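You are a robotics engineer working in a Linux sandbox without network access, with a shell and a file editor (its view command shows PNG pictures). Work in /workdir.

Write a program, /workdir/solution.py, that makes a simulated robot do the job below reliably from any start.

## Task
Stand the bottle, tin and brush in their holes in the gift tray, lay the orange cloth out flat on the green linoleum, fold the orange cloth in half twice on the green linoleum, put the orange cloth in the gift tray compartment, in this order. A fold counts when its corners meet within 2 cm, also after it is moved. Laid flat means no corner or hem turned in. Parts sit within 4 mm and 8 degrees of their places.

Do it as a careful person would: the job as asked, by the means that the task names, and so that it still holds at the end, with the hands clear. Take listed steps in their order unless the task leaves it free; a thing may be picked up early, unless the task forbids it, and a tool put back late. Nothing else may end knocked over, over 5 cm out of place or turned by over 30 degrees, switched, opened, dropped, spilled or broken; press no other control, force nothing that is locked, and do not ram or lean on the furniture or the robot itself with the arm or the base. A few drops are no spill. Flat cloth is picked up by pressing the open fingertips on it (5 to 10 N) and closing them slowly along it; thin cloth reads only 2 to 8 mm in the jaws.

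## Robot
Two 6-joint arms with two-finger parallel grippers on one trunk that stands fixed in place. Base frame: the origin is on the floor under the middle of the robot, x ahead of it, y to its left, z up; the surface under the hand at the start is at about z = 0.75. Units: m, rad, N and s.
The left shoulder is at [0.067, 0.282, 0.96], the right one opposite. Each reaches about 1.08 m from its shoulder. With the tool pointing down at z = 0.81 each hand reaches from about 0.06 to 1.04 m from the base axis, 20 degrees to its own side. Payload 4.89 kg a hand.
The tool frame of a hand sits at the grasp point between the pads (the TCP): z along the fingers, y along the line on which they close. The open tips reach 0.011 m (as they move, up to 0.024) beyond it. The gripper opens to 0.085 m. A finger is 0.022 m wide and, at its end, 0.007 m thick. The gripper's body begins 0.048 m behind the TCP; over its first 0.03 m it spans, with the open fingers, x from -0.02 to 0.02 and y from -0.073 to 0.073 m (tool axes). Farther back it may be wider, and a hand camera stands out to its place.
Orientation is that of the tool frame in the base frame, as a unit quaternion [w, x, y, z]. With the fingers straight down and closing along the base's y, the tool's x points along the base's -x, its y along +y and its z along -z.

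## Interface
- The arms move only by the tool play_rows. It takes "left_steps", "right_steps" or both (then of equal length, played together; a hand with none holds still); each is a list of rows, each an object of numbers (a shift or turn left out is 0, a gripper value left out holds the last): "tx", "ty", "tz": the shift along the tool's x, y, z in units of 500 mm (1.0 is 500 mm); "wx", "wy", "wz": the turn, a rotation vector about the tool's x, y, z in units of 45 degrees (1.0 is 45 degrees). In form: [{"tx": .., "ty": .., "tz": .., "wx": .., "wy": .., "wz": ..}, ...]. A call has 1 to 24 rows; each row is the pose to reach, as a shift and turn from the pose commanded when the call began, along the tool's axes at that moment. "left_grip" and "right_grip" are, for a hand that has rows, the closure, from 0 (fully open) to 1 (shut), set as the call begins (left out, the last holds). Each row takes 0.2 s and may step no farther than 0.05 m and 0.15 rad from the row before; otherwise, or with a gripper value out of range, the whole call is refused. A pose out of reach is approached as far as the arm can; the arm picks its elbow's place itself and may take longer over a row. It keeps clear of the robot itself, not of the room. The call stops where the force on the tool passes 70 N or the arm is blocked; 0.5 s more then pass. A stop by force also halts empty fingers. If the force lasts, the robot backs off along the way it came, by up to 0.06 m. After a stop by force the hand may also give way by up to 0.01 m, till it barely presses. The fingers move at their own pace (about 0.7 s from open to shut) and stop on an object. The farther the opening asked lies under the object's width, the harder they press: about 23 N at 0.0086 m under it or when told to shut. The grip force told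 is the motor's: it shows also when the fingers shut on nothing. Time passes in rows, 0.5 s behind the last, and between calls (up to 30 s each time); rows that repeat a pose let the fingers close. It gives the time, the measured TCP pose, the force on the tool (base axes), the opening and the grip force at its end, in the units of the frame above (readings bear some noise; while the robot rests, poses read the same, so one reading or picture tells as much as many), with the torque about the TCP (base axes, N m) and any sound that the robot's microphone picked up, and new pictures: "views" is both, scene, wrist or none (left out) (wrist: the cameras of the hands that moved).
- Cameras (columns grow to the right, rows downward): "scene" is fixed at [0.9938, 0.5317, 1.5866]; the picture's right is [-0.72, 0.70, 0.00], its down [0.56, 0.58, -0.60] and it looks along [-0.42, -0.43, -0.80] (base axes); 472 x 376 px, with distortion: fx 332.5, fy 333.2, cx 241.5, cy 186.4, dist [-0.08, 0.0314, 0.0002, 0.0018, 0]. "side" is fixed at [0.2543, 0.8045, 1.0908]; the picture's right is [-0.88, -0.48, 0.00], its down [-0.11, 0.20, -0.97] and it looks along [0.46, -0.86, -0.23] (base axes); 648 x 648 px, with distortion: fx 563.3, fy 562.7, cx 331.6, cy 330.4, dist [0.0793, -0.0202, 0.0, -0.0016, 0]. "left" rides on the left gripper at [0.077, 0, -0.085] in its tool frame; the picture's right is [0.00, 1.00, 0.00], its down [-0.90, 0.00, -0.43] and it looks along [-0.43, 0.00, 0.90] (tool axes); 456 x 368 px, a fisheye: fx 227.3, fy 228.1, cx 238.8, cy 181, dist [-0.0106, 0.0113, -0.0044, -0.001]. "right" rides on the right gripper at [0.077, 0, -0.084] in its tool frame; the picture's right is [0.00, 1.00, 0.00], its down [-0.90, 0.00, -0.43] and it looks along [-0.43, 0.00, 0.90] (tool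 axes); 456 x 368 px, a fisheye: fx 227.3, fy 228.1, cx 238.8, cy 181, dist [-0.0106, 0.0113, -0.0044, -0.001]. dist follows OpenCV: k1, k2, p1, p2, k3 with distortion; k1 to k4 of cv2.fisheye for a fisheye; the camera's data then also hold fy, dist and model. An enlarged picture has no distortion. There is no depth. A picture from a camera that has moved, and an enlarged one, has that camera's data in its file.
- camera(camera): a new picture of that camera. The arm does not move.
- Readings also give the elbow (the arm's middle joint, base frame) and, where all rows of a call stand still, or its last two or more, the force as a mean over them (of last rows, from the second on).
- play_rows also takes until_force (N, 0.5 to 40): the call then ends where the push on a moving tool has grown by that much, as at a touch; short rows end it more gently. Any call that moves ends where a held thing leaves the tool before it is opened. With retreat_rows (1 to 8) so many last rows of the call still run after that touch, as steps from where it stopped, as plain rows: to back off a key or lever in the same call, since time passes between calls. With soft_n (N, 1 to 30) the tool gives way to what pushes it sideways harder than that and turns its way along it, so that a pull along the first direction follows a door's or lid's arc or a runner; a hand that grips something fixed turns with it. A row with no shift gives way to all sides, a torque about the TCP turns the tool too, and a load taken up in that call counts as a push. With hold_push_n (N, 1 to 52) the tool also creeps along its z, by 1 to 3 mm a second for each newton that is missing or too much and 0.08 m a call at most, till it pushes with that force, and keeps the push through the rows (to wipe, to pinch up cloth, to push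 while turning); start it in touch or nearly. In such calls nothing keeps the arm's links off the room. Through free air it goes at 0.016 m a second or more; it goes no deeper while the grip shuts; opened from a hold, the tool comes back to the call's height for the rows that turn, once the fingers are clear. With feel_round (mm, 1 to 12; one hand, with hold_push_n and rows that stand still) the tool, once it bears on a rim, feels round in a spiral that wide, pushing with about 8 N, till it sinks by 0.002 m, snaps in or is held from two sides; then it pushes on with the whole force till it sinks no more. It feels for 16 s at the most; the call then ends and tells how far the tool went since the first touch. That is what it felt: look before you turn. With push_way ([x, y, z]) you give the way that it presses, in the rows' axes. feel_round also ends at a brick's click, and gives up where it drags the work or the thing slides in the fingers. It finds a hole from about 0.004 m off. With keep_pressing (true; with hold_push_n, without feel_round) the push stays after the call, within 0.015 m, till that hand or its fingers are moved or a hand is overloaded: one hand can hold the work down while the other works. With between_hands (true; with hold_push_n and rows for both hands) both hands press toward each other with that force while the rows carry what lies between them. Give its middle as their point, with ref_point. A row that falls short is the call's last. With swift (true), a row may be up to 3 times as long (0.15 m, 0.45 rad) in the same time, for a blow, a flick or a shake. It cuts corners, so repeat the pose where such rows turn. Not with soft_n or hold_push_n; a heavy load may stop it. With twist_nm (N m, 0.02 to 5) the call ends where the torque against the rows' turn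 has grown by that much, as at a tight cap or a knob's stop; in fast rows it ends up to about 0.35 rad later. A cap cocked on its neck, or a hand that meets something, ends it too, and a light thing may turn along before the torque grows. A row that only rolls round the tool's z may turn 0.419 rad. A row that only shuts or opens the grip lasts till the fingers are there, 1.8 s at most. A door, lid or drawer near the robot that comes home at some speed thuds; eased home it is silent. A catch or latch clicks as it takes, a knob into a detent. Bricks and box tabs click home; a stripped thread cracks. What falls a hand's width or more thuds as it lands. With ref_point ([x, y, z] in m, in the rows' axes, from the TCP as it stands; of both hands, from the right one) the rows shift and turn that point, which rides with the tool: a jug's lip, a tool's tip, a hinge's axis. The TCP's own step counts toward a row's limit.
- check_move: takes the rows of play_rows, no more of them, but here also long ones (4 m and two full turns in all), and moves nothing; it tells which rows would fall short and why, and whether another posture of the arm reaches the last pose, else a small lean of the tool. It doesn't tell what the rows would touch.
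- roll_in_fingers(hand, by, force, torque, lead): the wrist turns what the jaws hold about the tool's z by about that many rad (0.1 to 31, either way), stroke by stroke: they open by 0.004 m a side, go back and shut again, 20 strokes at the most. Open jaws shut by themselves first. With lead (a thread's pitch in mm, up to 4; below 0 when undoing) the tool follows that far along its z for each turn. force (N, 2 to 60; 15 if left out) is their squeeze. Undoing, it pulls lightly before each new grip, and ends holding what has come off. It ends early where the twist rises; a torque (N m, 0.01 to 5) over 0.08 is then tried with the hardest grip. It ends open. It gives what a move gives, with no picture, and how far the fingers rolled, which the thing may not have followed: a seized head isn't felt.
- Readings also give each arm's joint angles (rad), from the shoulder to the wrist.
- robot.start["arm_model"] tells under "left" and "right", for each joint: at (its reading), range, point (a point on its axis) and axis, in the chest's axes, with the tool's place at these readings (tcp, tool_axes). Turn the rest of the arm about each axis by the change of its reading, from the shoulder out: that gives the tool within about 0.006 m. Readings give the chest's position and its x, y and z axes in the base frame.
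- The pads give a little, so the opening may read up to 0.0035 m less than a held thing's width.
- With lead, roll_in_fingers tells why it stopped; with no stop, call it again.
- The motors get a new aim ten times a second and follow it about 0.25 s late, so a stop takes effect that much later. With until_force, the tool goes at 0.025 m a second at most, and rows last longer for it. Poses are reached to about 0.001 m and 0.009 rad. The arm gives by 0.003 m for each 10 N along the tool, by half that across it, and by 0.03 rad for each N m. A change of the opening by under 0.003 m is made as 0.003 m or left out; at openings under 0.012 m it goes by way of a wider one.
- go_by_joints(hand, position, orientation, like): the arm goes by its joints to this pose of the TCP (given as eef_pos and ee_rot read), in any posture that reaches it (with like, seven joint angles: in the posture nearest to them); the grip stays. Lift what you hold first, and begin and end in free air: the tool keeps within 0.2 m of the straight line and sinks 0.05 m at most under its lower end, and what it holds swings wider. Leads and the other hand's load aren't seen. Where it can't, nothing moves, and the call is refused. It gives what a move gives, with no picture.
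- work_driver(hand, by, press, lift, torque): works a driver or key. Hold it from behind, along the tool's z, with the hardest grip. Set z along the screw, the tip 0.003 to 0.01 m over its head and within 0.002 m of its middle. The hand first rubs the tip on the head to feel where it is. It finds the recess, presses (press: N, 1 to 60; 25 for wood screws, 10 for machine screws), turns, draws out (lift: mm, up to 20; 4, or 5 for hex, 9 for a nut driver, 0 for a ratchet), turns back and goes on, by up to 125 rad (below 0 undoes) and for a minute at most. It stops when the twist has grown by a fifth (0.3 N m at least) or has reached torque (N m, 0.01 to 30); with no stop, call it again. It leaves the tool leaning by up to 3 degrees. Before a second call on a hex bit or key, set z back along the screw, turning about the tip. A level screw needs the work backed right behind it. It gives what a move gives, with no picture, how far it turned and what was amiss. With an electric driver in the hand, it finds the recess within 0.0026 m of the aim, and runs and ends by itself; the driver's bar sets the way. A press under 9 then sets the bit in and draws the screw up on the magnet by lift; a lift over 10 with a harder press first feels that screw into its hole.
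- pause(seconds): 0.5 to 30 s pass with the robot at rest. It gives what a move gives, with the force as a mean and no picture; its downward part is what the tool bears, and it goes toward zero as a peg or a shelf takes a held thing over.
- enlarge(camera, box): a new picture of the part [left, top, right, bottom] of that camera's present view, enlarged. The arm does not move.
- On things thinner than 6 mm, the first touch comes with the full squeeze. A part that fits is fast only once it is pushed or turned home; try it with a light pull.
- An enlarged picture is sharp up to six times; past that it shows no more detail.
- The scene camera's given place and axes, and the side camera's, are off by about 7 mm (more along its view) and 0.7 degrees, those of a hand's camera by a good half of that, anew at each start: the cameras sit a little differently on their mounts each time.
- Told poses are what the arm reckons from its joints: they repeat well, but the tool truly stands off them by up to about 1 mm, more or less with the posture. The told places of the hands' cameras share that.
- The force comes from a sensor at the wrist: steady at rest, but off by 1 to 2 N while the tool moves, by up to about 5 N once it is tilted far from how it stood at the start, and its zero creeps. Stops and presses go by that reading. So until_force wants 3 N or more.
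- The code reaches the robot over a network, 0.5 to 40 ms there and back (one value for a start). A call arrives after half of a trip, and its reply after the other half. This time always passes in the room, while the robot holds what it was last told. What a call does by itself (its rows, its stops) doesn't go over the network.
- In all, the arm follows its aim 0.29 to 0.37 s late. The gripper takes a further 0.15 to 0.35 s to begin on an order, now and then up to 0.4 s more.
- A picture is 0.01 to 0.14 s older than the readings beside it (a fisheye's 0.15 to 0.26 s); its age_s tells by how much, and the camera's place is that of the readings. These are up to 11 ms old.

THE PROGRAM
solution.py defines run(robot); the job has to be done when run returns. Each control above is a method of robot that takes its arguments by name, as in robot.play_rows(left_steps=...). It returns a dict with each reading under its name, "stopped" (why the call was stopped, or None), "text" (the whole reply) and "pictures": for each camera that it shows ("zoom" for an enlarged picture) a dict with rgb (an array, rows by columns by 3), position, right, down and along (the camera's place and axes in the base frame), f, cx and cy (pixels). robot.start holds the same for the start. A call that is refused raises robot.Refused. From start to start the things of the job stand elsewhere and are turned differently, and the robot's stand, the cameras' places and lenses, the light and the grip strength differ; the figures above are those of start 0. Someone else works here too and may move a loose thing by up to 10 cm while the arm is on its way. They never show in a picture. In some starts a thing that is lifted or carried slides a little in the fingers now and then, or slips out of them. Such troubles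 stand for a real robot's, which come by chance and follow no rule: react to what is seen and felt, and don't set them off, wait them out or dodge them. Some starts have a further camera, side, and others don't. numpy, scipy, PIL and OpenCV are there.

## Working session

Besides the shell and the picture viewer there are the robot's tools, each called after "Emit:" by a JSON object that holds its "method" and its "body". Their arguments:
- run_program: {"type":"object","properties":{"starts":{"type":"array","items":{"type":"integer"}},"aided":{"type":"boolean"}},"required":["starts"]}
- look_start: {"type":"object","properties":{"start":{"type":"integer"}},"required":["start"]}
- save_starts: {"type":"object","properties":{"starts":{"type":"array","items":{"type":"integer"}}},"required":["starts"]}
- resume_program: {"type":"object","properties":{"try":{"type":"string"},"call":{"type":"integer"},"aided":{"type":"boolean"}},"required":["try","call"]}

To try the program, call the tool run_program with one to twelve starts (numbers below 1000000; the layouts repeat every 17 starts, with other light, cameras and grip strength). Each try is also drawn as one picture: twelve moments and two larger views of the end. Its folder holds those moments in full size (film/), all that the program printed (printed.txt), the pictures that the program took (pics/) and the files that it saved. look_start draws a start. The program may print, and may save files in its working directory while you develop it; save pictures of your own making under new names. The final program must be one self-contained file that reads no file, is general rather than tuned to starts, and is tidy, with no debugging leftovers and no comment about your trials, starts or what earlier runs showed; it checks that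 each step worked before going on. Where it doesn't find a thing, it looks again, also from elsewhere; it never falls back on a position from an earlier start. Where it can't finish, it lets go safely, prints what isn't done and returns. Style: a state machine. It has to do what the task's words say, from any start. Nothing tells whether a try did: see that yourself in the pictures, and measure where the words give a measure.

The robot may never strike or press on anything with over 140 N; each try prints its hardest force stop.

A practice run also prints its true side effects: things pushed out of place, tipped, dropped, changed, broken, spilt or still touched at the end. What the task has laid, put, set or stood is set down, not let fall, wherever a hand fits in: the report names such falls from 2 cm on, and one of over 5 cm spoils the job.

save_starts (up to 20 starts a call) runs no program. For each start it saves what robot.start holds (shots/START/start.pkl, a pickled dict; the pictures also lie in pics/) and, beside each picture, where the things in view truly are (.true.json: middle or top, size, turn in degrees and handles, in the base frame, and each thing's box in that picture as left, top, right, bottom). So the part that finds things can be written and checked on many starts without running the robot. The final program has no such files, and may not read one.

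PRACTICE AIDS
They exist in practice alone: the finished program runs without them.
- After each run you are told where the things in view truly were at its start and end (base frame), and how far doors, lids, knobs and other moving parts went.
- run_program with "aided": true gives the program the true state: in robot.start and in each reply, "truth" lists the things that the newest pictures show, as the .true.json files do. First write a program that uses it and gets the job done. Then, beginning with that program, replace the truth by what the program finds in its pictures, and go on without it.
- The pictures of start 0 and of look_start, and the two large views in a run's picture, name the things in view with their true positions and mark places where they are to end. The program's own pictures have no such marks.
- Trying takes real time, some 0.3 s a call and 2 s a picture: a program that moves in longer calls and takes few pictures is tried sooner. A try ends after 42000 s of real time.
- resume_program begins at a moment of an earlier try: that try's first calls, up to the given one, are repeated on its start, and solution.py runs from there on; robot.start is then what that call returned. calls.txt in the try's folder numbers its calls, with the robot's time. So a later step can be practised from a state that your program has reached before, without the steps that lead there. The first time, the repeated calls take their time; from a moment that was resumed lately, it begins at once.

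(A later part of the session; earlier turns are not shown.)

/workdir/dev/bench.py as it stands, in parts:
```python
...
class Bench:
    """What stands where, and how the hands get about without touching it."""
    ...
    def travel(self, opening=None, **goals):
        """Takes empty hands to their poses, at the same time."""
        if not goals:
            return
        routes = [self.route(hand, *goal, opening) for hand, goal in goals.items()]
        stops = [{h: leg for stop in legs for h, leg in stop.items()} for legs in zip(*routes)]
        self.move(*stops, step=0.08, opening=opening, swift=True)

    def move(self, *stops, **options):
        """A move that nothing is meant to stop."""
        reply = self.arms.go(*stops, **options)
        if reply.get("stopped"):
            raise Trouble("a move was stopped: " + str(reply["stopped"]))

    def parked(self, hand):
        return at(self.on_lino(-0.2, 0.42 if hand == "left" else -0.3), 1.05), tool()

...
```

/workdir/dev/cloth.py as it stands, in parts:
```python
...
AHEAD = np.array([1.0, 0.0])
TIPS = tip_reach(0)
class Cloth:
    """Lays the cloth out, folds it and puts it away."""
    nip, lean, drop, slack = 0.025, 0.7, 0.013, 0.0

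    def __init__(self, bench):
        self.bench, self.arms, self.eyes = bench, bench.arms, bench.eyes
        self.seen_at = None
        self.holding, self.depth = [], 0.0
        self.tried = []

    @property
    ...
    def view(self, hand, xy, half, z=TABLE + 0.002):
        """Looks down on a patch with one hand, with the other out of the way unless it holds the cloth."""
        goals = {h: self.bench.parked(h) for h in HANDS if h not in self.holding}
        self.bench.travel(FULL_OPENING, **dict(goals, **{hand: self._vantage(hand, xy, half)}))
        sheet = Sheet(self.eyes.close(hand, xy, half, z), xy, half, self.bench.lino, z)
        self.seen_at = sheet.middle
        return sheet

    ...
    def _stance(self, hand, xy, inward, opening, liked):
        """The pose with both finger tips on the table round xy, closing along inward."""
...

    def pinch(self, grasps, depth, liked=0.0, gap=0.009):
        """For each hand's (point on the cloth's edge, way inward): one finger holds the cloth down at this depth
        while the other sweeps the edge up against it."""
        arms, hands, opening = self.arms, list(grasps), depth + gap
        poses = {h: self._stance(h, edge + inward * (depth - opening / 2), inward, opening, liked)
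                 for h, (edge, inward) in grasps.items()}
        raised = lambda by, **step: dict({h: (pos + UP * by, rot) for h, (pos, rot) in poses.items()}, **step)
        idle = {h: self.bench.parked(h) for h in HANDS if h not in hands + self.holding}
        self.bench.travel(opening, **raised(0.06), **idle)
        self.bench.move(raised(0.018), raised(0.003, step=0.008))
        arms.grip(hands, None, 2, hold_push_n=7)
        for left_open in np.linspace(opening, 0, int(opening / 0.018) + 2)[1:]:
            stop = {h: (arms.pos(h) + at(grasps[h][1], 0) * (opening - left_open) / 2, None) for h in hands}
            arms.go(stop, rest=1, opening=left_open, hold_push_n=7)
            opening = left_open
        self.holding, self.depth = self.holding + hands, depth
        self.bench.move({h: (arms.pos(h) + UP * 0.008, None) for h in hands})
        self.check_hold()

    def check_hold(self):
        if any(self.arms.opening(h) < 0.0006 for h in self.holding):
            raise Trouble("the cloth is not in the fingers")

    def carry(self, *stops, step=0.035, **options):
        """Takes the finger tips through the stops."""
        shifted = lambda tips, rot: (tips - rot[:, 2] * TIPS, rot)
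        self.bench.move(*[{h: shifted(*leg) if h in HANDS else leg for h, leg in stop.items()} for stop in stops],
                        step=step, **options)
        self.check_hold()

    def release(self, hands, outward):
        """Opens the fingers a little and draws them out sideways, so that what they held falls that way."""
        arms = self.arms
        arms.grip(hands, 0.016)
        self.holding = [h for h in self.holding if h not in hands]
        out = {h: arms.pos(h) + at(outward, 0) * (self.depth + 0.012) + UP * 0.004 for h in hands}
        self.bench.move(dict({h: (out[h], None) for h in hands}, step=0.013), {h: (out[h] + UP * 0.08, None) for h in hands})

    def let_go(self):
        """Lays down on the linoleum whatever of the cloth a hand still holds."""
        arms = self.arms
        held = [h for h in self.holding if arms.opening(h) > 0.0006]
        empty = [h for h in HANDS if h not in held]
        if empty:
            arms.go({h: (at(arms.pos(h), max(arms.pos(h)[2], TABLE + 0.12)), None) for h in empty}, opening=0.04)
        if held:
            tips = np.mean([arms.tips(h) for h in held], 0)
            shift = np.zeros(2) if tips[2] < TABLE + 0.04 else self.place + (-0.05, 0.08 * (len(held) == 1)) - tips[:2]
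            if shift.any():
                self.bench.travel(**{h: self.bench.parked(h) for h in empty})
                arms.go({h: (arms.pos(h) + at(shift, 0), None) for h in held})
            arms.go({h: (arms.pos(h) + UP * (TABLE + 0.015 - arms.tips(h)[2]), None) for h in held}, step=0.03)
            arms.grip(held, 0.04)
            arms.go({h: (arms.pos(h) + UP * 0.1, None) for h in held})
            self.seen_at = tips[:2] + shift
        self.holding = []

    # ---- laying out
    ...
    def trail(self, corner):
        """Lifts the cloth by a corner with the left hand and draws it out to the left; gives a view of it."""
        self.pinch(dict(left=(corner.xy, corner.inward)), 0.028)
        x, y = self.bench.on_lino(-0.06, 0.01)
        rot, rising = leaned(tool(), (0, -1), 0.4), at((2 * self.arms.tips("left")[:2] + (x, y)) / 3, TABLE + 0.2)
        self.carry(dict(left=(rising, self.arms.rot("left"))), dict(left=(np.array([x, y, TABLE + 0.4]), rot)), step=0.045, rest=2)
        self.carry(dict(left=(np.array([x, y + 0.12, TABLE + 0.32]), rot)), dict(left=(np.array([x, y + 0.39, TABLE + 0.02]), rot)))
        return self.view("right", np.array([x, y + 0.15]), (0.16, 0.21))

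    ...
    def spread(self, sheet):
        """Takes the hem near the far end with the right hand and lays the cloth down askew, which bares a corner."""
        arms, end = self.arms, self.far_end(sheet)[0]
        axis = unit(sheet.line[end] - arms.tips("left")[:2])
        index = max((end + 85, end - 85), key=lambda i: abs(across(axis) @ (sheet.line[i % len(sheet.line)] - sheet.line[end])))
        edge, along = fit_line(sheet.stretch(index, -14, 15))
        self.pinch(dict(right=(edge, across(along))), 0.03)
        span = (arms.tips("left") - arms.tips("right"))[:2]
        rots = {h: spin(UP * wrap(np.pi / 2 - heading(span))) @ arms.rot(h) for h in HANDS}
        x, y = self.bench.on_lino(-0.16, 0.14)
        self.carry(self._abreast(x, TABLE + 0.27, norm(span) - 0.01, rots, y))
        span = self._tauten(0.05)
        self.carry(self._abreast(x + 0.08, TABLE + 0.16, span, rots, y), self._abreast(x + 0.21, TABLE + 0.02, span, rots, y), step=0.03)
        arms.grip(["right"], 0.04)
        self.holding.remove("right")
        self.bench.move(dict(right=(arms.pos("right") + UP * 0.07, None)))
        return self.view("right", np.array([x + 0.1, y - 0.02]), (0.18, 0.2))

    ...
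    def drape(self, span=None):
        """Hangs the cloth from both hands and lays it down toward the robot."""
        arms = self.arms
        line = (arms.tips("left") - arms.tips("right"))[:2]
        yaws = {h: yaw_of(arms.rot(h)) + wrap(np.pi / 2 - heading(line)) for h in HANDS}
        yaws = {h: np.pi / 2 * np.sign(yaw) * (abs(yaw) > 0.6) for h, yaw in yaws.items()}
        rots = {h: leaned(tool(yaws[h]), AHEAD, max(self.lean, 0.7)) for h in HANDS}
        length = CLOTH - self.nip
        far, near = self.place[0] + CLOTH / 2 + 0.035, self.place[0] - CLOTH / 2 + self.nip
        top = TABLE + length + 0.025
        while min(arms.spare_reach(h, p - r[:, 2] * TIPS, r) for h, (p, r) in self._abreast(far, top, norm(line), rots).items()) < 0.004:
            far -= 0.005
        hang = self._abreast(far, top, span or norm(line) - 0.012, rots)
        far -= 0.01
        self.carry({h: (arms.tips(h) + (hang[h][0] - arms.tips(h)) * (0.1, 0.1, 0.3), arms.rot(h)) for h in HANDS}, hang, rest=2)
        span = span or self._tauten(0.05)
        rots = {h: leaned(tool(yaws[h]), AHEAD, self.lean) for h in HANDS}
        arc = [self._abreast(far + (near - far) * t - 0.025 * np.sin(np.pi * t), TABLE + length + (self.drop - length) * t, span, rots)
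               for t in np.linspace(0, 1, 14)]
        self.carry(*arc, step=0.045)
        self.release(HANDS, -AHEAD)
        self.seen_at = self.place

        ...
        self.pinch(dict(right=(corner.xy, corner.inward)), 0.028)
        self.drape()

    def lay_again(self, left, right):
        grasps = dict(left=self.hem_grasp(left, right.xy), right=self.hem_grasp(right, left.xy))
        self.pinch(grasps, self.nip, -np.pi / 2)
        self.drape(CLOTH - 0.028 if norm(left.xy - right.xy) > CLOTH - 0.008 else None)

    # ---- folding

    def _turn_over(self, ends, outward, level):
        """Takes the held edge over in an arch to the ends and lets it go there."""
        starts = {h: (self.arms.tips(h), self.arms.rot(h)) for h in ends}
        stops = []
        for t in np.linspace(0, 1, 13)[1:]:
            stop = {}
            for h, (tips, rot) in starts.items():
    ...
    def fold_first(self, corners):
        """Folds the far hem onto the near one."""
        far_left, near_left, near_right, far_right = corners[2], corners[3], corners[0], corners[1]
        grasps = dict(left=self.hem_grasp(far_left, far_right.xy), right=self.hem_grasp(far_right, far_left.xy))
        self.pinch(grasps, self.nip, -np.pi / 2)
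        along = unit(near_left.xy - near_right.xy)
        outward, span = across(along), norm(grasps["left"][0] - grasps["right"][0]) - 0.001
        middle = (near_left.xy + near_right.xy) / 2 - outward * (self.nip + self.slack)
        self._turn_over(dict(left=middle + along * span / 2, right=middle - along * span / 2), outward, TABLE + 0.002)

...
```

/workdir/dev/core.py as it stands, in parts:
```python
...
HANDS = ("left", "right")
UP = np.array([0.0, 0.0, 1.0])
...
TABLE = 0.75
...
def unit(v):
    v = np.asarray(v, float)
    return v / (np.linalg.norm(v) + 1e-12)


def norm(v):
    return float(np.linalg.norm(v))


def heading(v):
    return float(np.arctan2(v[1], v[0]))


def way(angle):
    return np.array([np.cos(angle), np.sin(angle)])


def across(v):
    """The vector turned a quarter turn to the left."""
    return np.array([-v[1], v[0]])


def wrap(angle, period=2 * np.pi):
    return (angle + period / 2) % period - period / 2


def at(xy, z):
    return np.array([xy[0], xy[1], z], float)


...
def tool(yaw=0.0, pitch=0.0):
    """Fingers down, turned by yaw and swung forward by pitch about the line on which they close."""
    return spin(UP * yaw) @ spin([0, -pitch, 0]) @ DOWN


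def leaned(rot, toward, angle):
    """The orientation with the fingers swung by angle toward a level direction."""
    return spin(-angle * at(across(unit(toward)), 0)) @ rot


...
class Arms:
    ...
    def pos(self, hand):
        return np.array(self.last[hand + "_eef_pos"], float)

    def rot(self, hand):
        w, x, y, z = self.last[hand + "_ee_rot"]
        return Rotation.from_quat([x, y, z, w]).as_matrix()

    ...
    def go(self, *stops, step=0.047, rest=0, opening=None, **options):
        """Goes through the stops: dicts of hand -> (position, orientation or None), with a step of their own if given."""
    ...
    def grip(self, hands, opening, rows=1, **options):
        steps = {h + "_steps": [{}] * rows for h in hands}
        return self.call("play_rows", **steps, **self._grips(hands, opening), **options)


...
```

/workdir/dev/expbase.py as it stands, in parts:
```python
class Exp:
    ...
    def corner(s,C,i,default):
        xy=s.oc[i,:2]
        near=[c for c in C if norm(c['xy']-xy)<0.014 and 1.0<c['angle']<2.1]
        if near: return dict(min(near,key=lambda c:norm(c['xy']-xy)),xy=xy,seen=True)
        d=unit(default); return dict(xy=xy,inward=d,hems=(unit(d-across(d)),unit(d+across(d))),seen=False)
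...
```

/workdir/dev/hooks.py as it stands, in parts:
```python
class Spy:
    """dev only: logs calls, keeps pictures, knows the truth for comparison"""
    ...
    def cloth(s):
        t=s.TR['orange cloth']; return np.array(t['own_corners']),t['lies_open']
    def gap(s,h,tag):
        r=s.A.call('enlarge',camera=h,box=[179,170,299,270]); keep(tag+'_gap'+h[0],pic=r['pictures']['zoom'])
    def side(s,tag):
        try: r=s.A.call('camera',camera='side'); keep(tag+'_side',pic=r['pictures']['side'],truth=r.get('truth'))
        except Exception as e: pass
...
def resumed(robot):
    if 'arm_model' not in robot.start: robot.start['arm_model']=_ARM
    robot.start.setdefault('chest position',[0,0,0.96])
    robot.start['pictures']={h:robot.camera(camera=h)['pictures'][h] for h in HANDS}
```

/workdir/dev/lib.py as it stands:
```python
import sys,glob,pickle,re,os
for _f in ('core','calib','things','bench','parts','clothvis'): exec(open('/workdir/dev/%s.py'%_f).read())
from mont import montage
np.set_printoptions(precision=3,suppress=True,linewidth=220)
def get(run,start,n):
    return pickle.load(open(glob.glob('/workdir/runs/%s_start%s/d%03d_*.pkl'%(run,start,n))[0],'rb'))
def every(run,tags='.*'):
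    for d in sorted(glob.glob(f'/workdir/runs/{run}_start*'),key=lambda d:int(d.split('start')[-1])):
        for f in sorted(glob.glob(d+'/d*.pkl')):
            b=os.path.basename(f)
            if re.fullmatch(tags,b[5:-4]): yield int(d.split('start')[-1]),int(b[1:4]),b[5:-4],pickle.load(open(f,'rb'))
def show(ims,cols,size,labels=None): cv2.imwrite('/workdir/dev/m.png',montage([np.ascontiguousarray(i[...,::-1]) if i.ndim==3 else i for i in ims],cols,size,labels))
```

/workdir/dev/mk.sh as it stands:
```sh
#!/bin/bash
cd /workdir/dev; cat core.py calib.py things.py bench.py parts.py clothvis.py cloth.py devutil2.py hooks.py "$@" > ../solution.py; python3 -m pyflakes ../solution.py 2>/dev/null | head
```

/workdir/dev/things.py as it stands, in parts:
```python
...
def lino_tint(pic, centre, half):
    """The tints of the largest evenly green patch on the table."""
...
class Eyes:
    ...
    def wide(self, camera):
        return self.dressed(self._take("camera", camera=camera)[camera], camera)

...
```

View /workdir/dev/m.png

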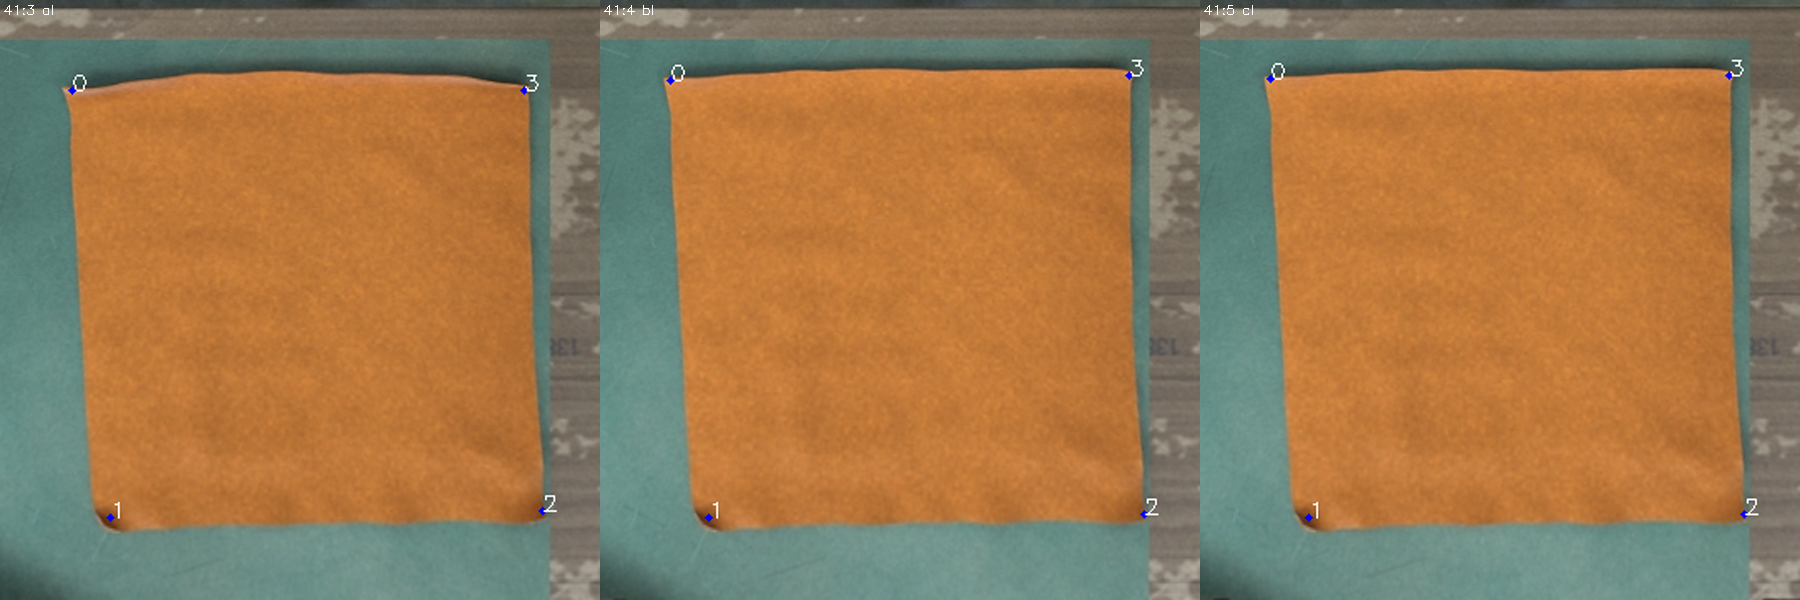

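```bash
cd /workdir; python3 - <<'E'
p='dev/cloth.py'; s=open(p).read()
a=s.index("    def pinch(self, grasps"); b=s.index("    def check_hold")
s=s[:a]+'''    def pinch(self, grasps, opening, liked=0.0, creep=0.0):
        """Presses the open tips down round each hand's (place, way) and closes them along that way.

        With a creep of 0.5 the hand follows so that the finger ahead stays where it is.
        """
        arms, hands = self.arms, list(grasps)
        poses = {h: self._stance(h, xy, inward, opening, liked) for h, (xy, inward) in grasps.items()}
        raised = lambda by, **step: dict({h: (pos + UP * by, rot) for h, (pos, rot) in poses.items()}, **step)
        idle = {h: self.bench.parked(h) for h in HANDS if h not in hands + self.holding}
        self.bench.travel(opening, **raised(0.06), **idle)
        self.bench.move(raised(0.02), raised(0.004, step=0.008))
        arms.grip(hands, None, 2, hold_push_n=7)
        for rest in np.linspace(opening, 0, int(opening / 0.02) + 2)[1:]:
            stop = {h: (arms.pos(h) + at(grasps[h][1], 0) * (opening - rest) * creep, None) for h in hands}
            arms.go(stop, rest=1, opening=rest, hold_push_n=7)
            opening = rest
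        self.holding = self.holding + hands
        self.bench.move({h: (arms.pos(h) + UP * 0.008, None) for h in hands})
        self.check_hold()

    def nip(self, grasps, depth, liked=0.0):
        """For each hand's (point on the cloth's edge, way inward): one finger holds the cloth down at this depth
        while the other sweeps the edge up against it."""
        opening = depth + 0.009
        self.pinch({h: (edge + inward * (depth - opening / 2), inward) for h, (edge, inward) in grasps.items()},
                   opening, liked, 0.5)

'''+s[b:]
s=s.replace("nip, lean, drop, slack = 0.025, 0.7, 0.013, 0.0","bite, lean, drop = 0.025, 0.75, 0.015")
s=s.replace("self.nip,","self.bite,").replace("self.nip\n","self.bite\n").replace("self.nip + ","self.bite + ")
s=s.replace("self.pinch(dict(left=(corner.xy","self.nip(dict(left=(corner.xy").replace("self.pinch(dict(right=","self.nip(dict(right=").replace("self.pinch(grasps, self.bite","self.nip(grasps, self.bite")
s=s.replace("def release(self, hands, outward):","def release(self, hands, outward, draw=0.037):").replace("(self.depth + 0.012)","draw")
s=s.replace("        self.holding, self.depth = [], 0.0\n","        self.holding = []\n")
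s=s[:s.index("    # ---- folding")]+'''    def smooth(self, corners):
        """Strokes a raised corner outward with each hand's shut finger tips and presses it down."""
        def tips(depth, z, **step):
            return dict({h: (at(xy + inward * depth, TABLE + z + TIPS), tool(wrap(heading(inward) - np.pi / 2, np.pi)))
                         for h, (xy, inward) in corners.items()}, **step)
        idle = {h: self.bench.parked(h) for h in HANDS if h not in corners}
        self.bench.travel(0, **tips(0.05, 0.05), **idle)
        self.bench.move(tips(0.05, 0.02), tips(0.05, 0.004, step=0.008), tips(0.006, 0.004, step=0.011), rest=1)
        self.arms.grip(list(corners), None, 3, hold_push_n=10)
        self.bench.move(tips(0.006, 0.05))

    # ---- folding

    def lay_over(self, ends, outward, length, level=TABLE, top=None):
        """Lays down what hangs by this length from the fingers, drawing it outward until they are over the ends."""
        arms = self.arms
        rots = {h: leaned(arms.rot(h), -outward, self.lean) for h in ends}

        def stop(t, z=None):
            back = (length + 0.015) * (1 - t) - 0.1 * length * np.sin(np.pi * max(t, 0))
            return {h: (at(end - outward * back, z or level + length + (self.drop - length) * t), rots[h]) for h, end in ends.items()}
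        top = level + length + 0.025
        self.carry({h: (at(arms.tips(h), top), arms.rot(h)) for h in ends}, stop(-0.2, top), step=0.025, rest=2)
        self.hang()
        self.carry(*[stop(t) for t in np.linspace(0, 1, 9)])
        self.release(list(ends), outward)

    def hang(self):
        pass
'''
open(p,'w').write(s)
E
cat > dev/r3.py <<'E'

def run(robot):
    import traceback
    resumed(robot); B=Bench(robot); C=Cloth(B); A=B.arms; S=Spy(robot,B); out=S.out
    B.lino=np.array([0.74,0.12])
    for h in HANDS: B.eyes.tint[h]=lino_tint(B.eyes.wide(h),B.lino,0.19)
    C.hang=lambda:(S.side('hang'),B.eyes.wide('scene'))
    op=C.pinch
    def pinch(g,*a,**kw):
        try: op(g,*a,**kw)
        finally:
            print('pinch',[round(A.opening(h)*1000,1) for h in g])
            for h in g: S.gap(h,S.tag)
    C.pinch=pinch
    def look(tag,xy=C.place,half=0.18,order=None):
        S.tag=tag; sh=C.view('left',xy,half); oc,lo=S.cloth()
        if order is None: order=np.argsort([heading(p[:2]-oc[:,:2].mean(0)) for p in oc])
        oc=oc[order]
        print(tag,lo,' '.join('(%d,%d,%d)'%tuple(np.round((p-(0.7,0.15,0.75))*1000)) for p in oc)); return oc,order,sh
    def box(sh):
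        b=cv2.boxPoints(cv2.minAreaRect(sh.line.astype(np.float32)*1000))/1000
        return b[np.argsort([heading(p-b.mean(0)) for p in b])]
    try:
        oc,_,sh=look('a'); c=oc[:,:2].mean(0); D=[unit(c-p[:2]) for p in oc]
        C.smooth(dict(right=(oc[0,:2]-D[0]*0.008,D[0]),left=(oc[3,:2]-D[3]*0.008,D[3])))
        C.smooth(dict(right=(oc[1,:2]-D[1]*0.012,D[1]),left=(oc[2,:2]-D[2]*0.005,D[2])))
        oc,_,sh=look('b'); u=unit(oc[2,:2]-oc[1,:2]); d=across(u)
        C.bite=0.024; C.drop=0.018
        C.nip(dict(left=(oc[2,:2]-u*0.012-d*0.002,d),right=(oc[1,:2]+u*0.012-d*0.002,d)),C.bite,-np.pi/2); C.drape(norm(oc[2]-oc[1])-0.024)
        oc,order,sh=look('c'); P=oc[:,:2]; L,R=(P[2]+P[3])/2,(P[0]+P[1])/2; u=unit(L-R); d=across(u)
        C.pinch(dict(left=(L-u*0.02,d),right=(R+u*0.02,d)),0.046,-np.pi/2)
        span=norm(A.tips('left')-A.tips('right')); C.drop=0.014
        C.lay_over({h:C.place+(-0.07,sg*span/2) for h,sg in(('left',1),('right',-1))},-AHEAD,0.12)
        oc,_,sh=look('f1',C.place+(-0.02,0),0.17,order); b=box(sh); print(b)
        u=unit(oc[2:,:2].mean(0)-oc[:2,:2].mean(0)); mid=oc[:,:2].mean(0)+across(u)*0.062
        C.pinch(dict(left=(mid,u)),0.05)
        C.lay_over(dict(left=C.place+(-0.04,0.11)),u,0.12)
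        oc,_,sh=look('f2',C.place+(-0.04,0.05),0.12,order); b=box(sh); print(b)
        u=unit(b[2]-b[1]); C.nip(dict(right=((b[2]+b[3])/2,-u)),0.028)
        C.lay_over(dict(right=C.place+(0.0,0.0)),u,0.115)
        oc,_,sh=look('f3',C.place+(0,-0.05),0.12,order)
    except Exception as e:
        print(traceback.format_exc())
E
dev/mk.sh r3.py
```

```text
(no output)
```

Emit:
{"method": "resume_program", "body": {"try": "010_start41", "call": 86, "aided": true}}

```text
start 41: the program ran to its end; ended at 233 s after 78 calls; force stops 0; side effects: none; picture: runs/012_start41/film.png
truly, at the start (base frame, m): oak gift tray middle [0.848, -0.09, 0.765], turned -27.0 degrees; oil bottle middle [0.595, -0.316, 0.794], turned -176.0 degrees; beeswax tin middle [0.641, -0.081, 0.765], turned -88.0 degrees; wax brush middle [0.591, -0.161, 0.77], turned 24.0 degrees; orange cloth middle [0.714, 0.407, 0.765], its own corners [[0.634, 0.353, 0.751], [0.7, 0.383, 0.751], [0.766, 0.515, 0.751], [0.757, 0.328, 0.751]], 29% lying open; green linoleum top [0.74, 0.12, 0.75], turned -90.0 degrees; gift tray compartment top [0.863, -0.061, 0.755], turned -27.0 degrees; walnut finial middle [0.72, -0.48, 0.993], turned -90.0 degrees; chair spindle middle [0.72, -0.51, 0.904], turned -90.0 degrees; crest rail middle [0.72, -0.54, 0.968], turned -90.0 degrees
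truly, at the end (base frame, m): oak gift tray middle [0.945, -0.146, 0.765], turned -27.0 degrees; oil bottle middle [0.595, -0.316, 0.794], turned -176.0 degrees; beeswax tin middle [0.641, -0.081, 0.765], turned -88.0 degrees; wax brush middle [0.591, -0.161, 0.77], turned 24.0 degrees; orange cloth middle [0.669, 0.04, 0.769], its own corners [[0.741, -0.029, 0.751], [0.692, 0.004, 0.754], [0.687, 0.165, 0.758], [0.71, 0.021, 0.751]], 22% lying open; green linoleum top [0.74, 0.12, 0.75], turned -90.0 degrees; gift tray compartment top [0.959, -0.117, 0.755], turned -27.0 degrees; walnut finial middle [0.72, -0.48, 0.993], turned -90.0 degrees; chair spindle middle [0.72, -0.51, 0.904], turned -90.0 degrees; crest rail middle [0.72, -0.54, 0.968], turned -90.0 degrees; chair spindle middle [0.72, -0.54, 0.904], turned -90.0 degrees; doll chair middle [0.67, -0.54, 0.871], turned -90.0 degrees
a 0.97 (-119,-129,15) (138,-106,12) (134,154,11) (-119,143,14)
b 0.97 (-129,-127,9) (140,-110,10) (135,157,9) (-131,149,12)
pinch [2.0, 2.0]
c 0.99 (-133,-125,1) (139,-144,1) (146,131,1) (-127,141,1)
pinch [2.5, 2.5]
f1 0.51 (59,-124,4) (58,-130,7) (54,147,3) (60,149,2)
[[0.623 0.017]
 [0.763 0.017]
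 [0.763 0.298]
 [0.623 0.298]]
pinch [9.2]
f2 0.24 (-40,-80,4) (25,-9,3) (3,1,10) (4,85,1)
[[0.608 0.092]
 [0.716 0.081]
 [0.735 0.278]
 [0.628 0.289]]
pinch [2.0]
f3 0.22 (-8,-146,4) (41,-179,1) (10,-129,1) (-13,15,8)
```

```bash
cd /workdir; export PYTHONPATH=$PYTHONPATH:/workdir/dev:/workdir; python3 dev/v.py 012 '.*(close.|gap.|side|wides)' 400 5
```

```text
18
```

View /workdir/dev/m.png

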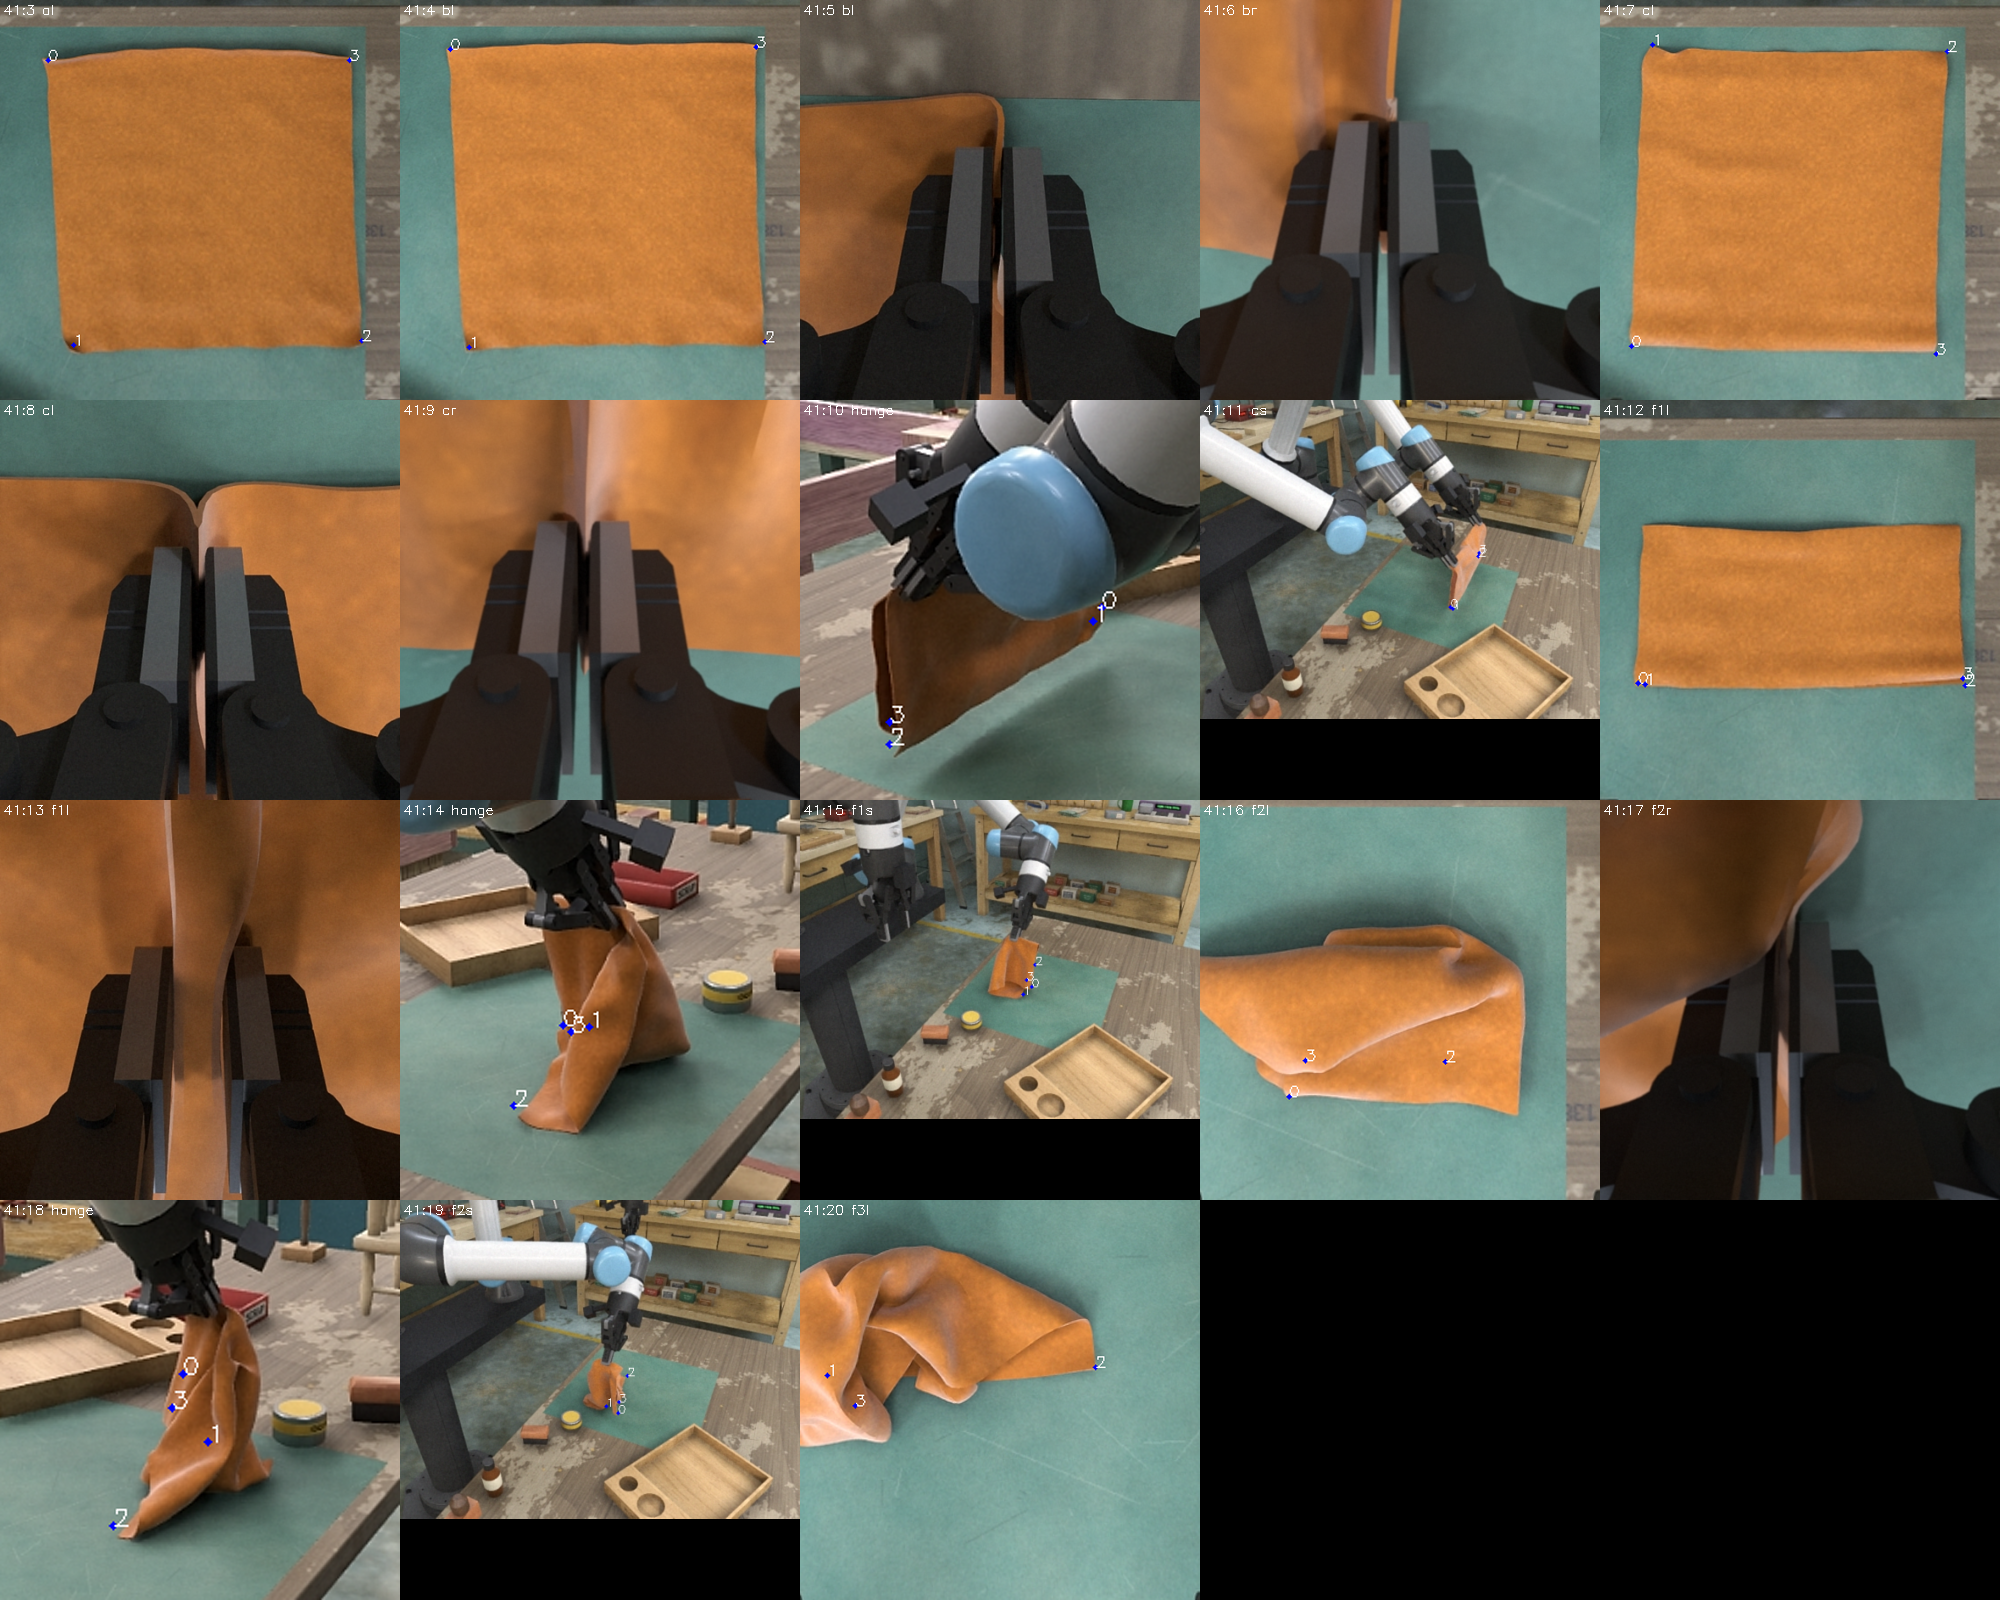

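```bash
cd /workdir; ls; ls dev runs; wc -l dev/*.py; cat dev/mk.sh
```

```text
dev
pics
runs
shots
solution.py
start0
dev:
b1.py
base.py
bench.py
c1.py
calib.py
cloth.py
clothvis.py
col.py
core.py
devutil.py
devutil2.py
e1.py
e2.py
e3.py
e4.py
expbase.py
fake.py
fix007.pkl
hooks.py
kin.py
lib.py
ls.py
m.png
m1.png
m2.png
mk.sh
mont.py
p1.py
parts.py
r1.py
r2.py
r3.py
see.py
t1.py
t2.py
t3.py
t4.py
t5.py
t6.py
t7.py
t8.py
t9.py
things.py
v.py

runs:
002_start0
003_start0
004_start10
004_start3
004_start5
004_start7
005_start7
006_start7
007_start0
007_start1
007_start10
007_start11
007_start2
007_start3
007_start4
007_start5
007_start6
007_start7
007_start8
007_start9
008_start4
009_start17
009_start18
009_start19
009_start20
009_start21
009_start22
009_start25
009_start27
009_start30
009_start31
010_start34
010_start35
010_start36
010_start37
010_start38
010_start39
010_start40
010_start41
010_start42
010_start43
010_start44
010_start45
011_start41
012_start41
   207 dev/b1.py
    73 dev/base.py
   142 dev/bench.py
    64 dev/c1.py
    60 dev/calib.py
   280 dev/cloth.py
   108 dev/clothvis.py
    21 dev/col.py
   280 dev/core.py
    30 dev/devutil.py
    14 dev/devutil2.py
    23 dev/e1.py
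    16 dev/e2.py
    14 dev/e3.py
    28 dev/e4.py
    75 dev/expbase.py
    25 dev/fake.py
    36 dev/hooks.py
    41 dev/kin.py
    12 dev/lib.py
    17 dev/ls.py
    16 dev/mont.py
    41 dev/p1.py
   215 dev/parts.py
    34 dev/r1.py
    28 dev/r2.py
    43 dev/r3.py
    29 dev/see.py
    20 dev/t1.py
    13 dev/t2.py
    21 dev/t3.py
    23 dev/t4.py
    12 dev/t5.py
    21 dev/t6.py
    26 dev/t7.py
    19 dev/t8.py
    22 dev/t9.py
   233 dev/things.py
    22 dev/v.py
  2404 total
#!/bin/bash
cd /workdir/dev; cat core.py calib.py things.py bench.py parts.py clothvis.py cloth.py devutil2.py hooks.py "$@" > ../solution.py; python3 -m pyflakes ../solution.py 2>/dev/null | head
```

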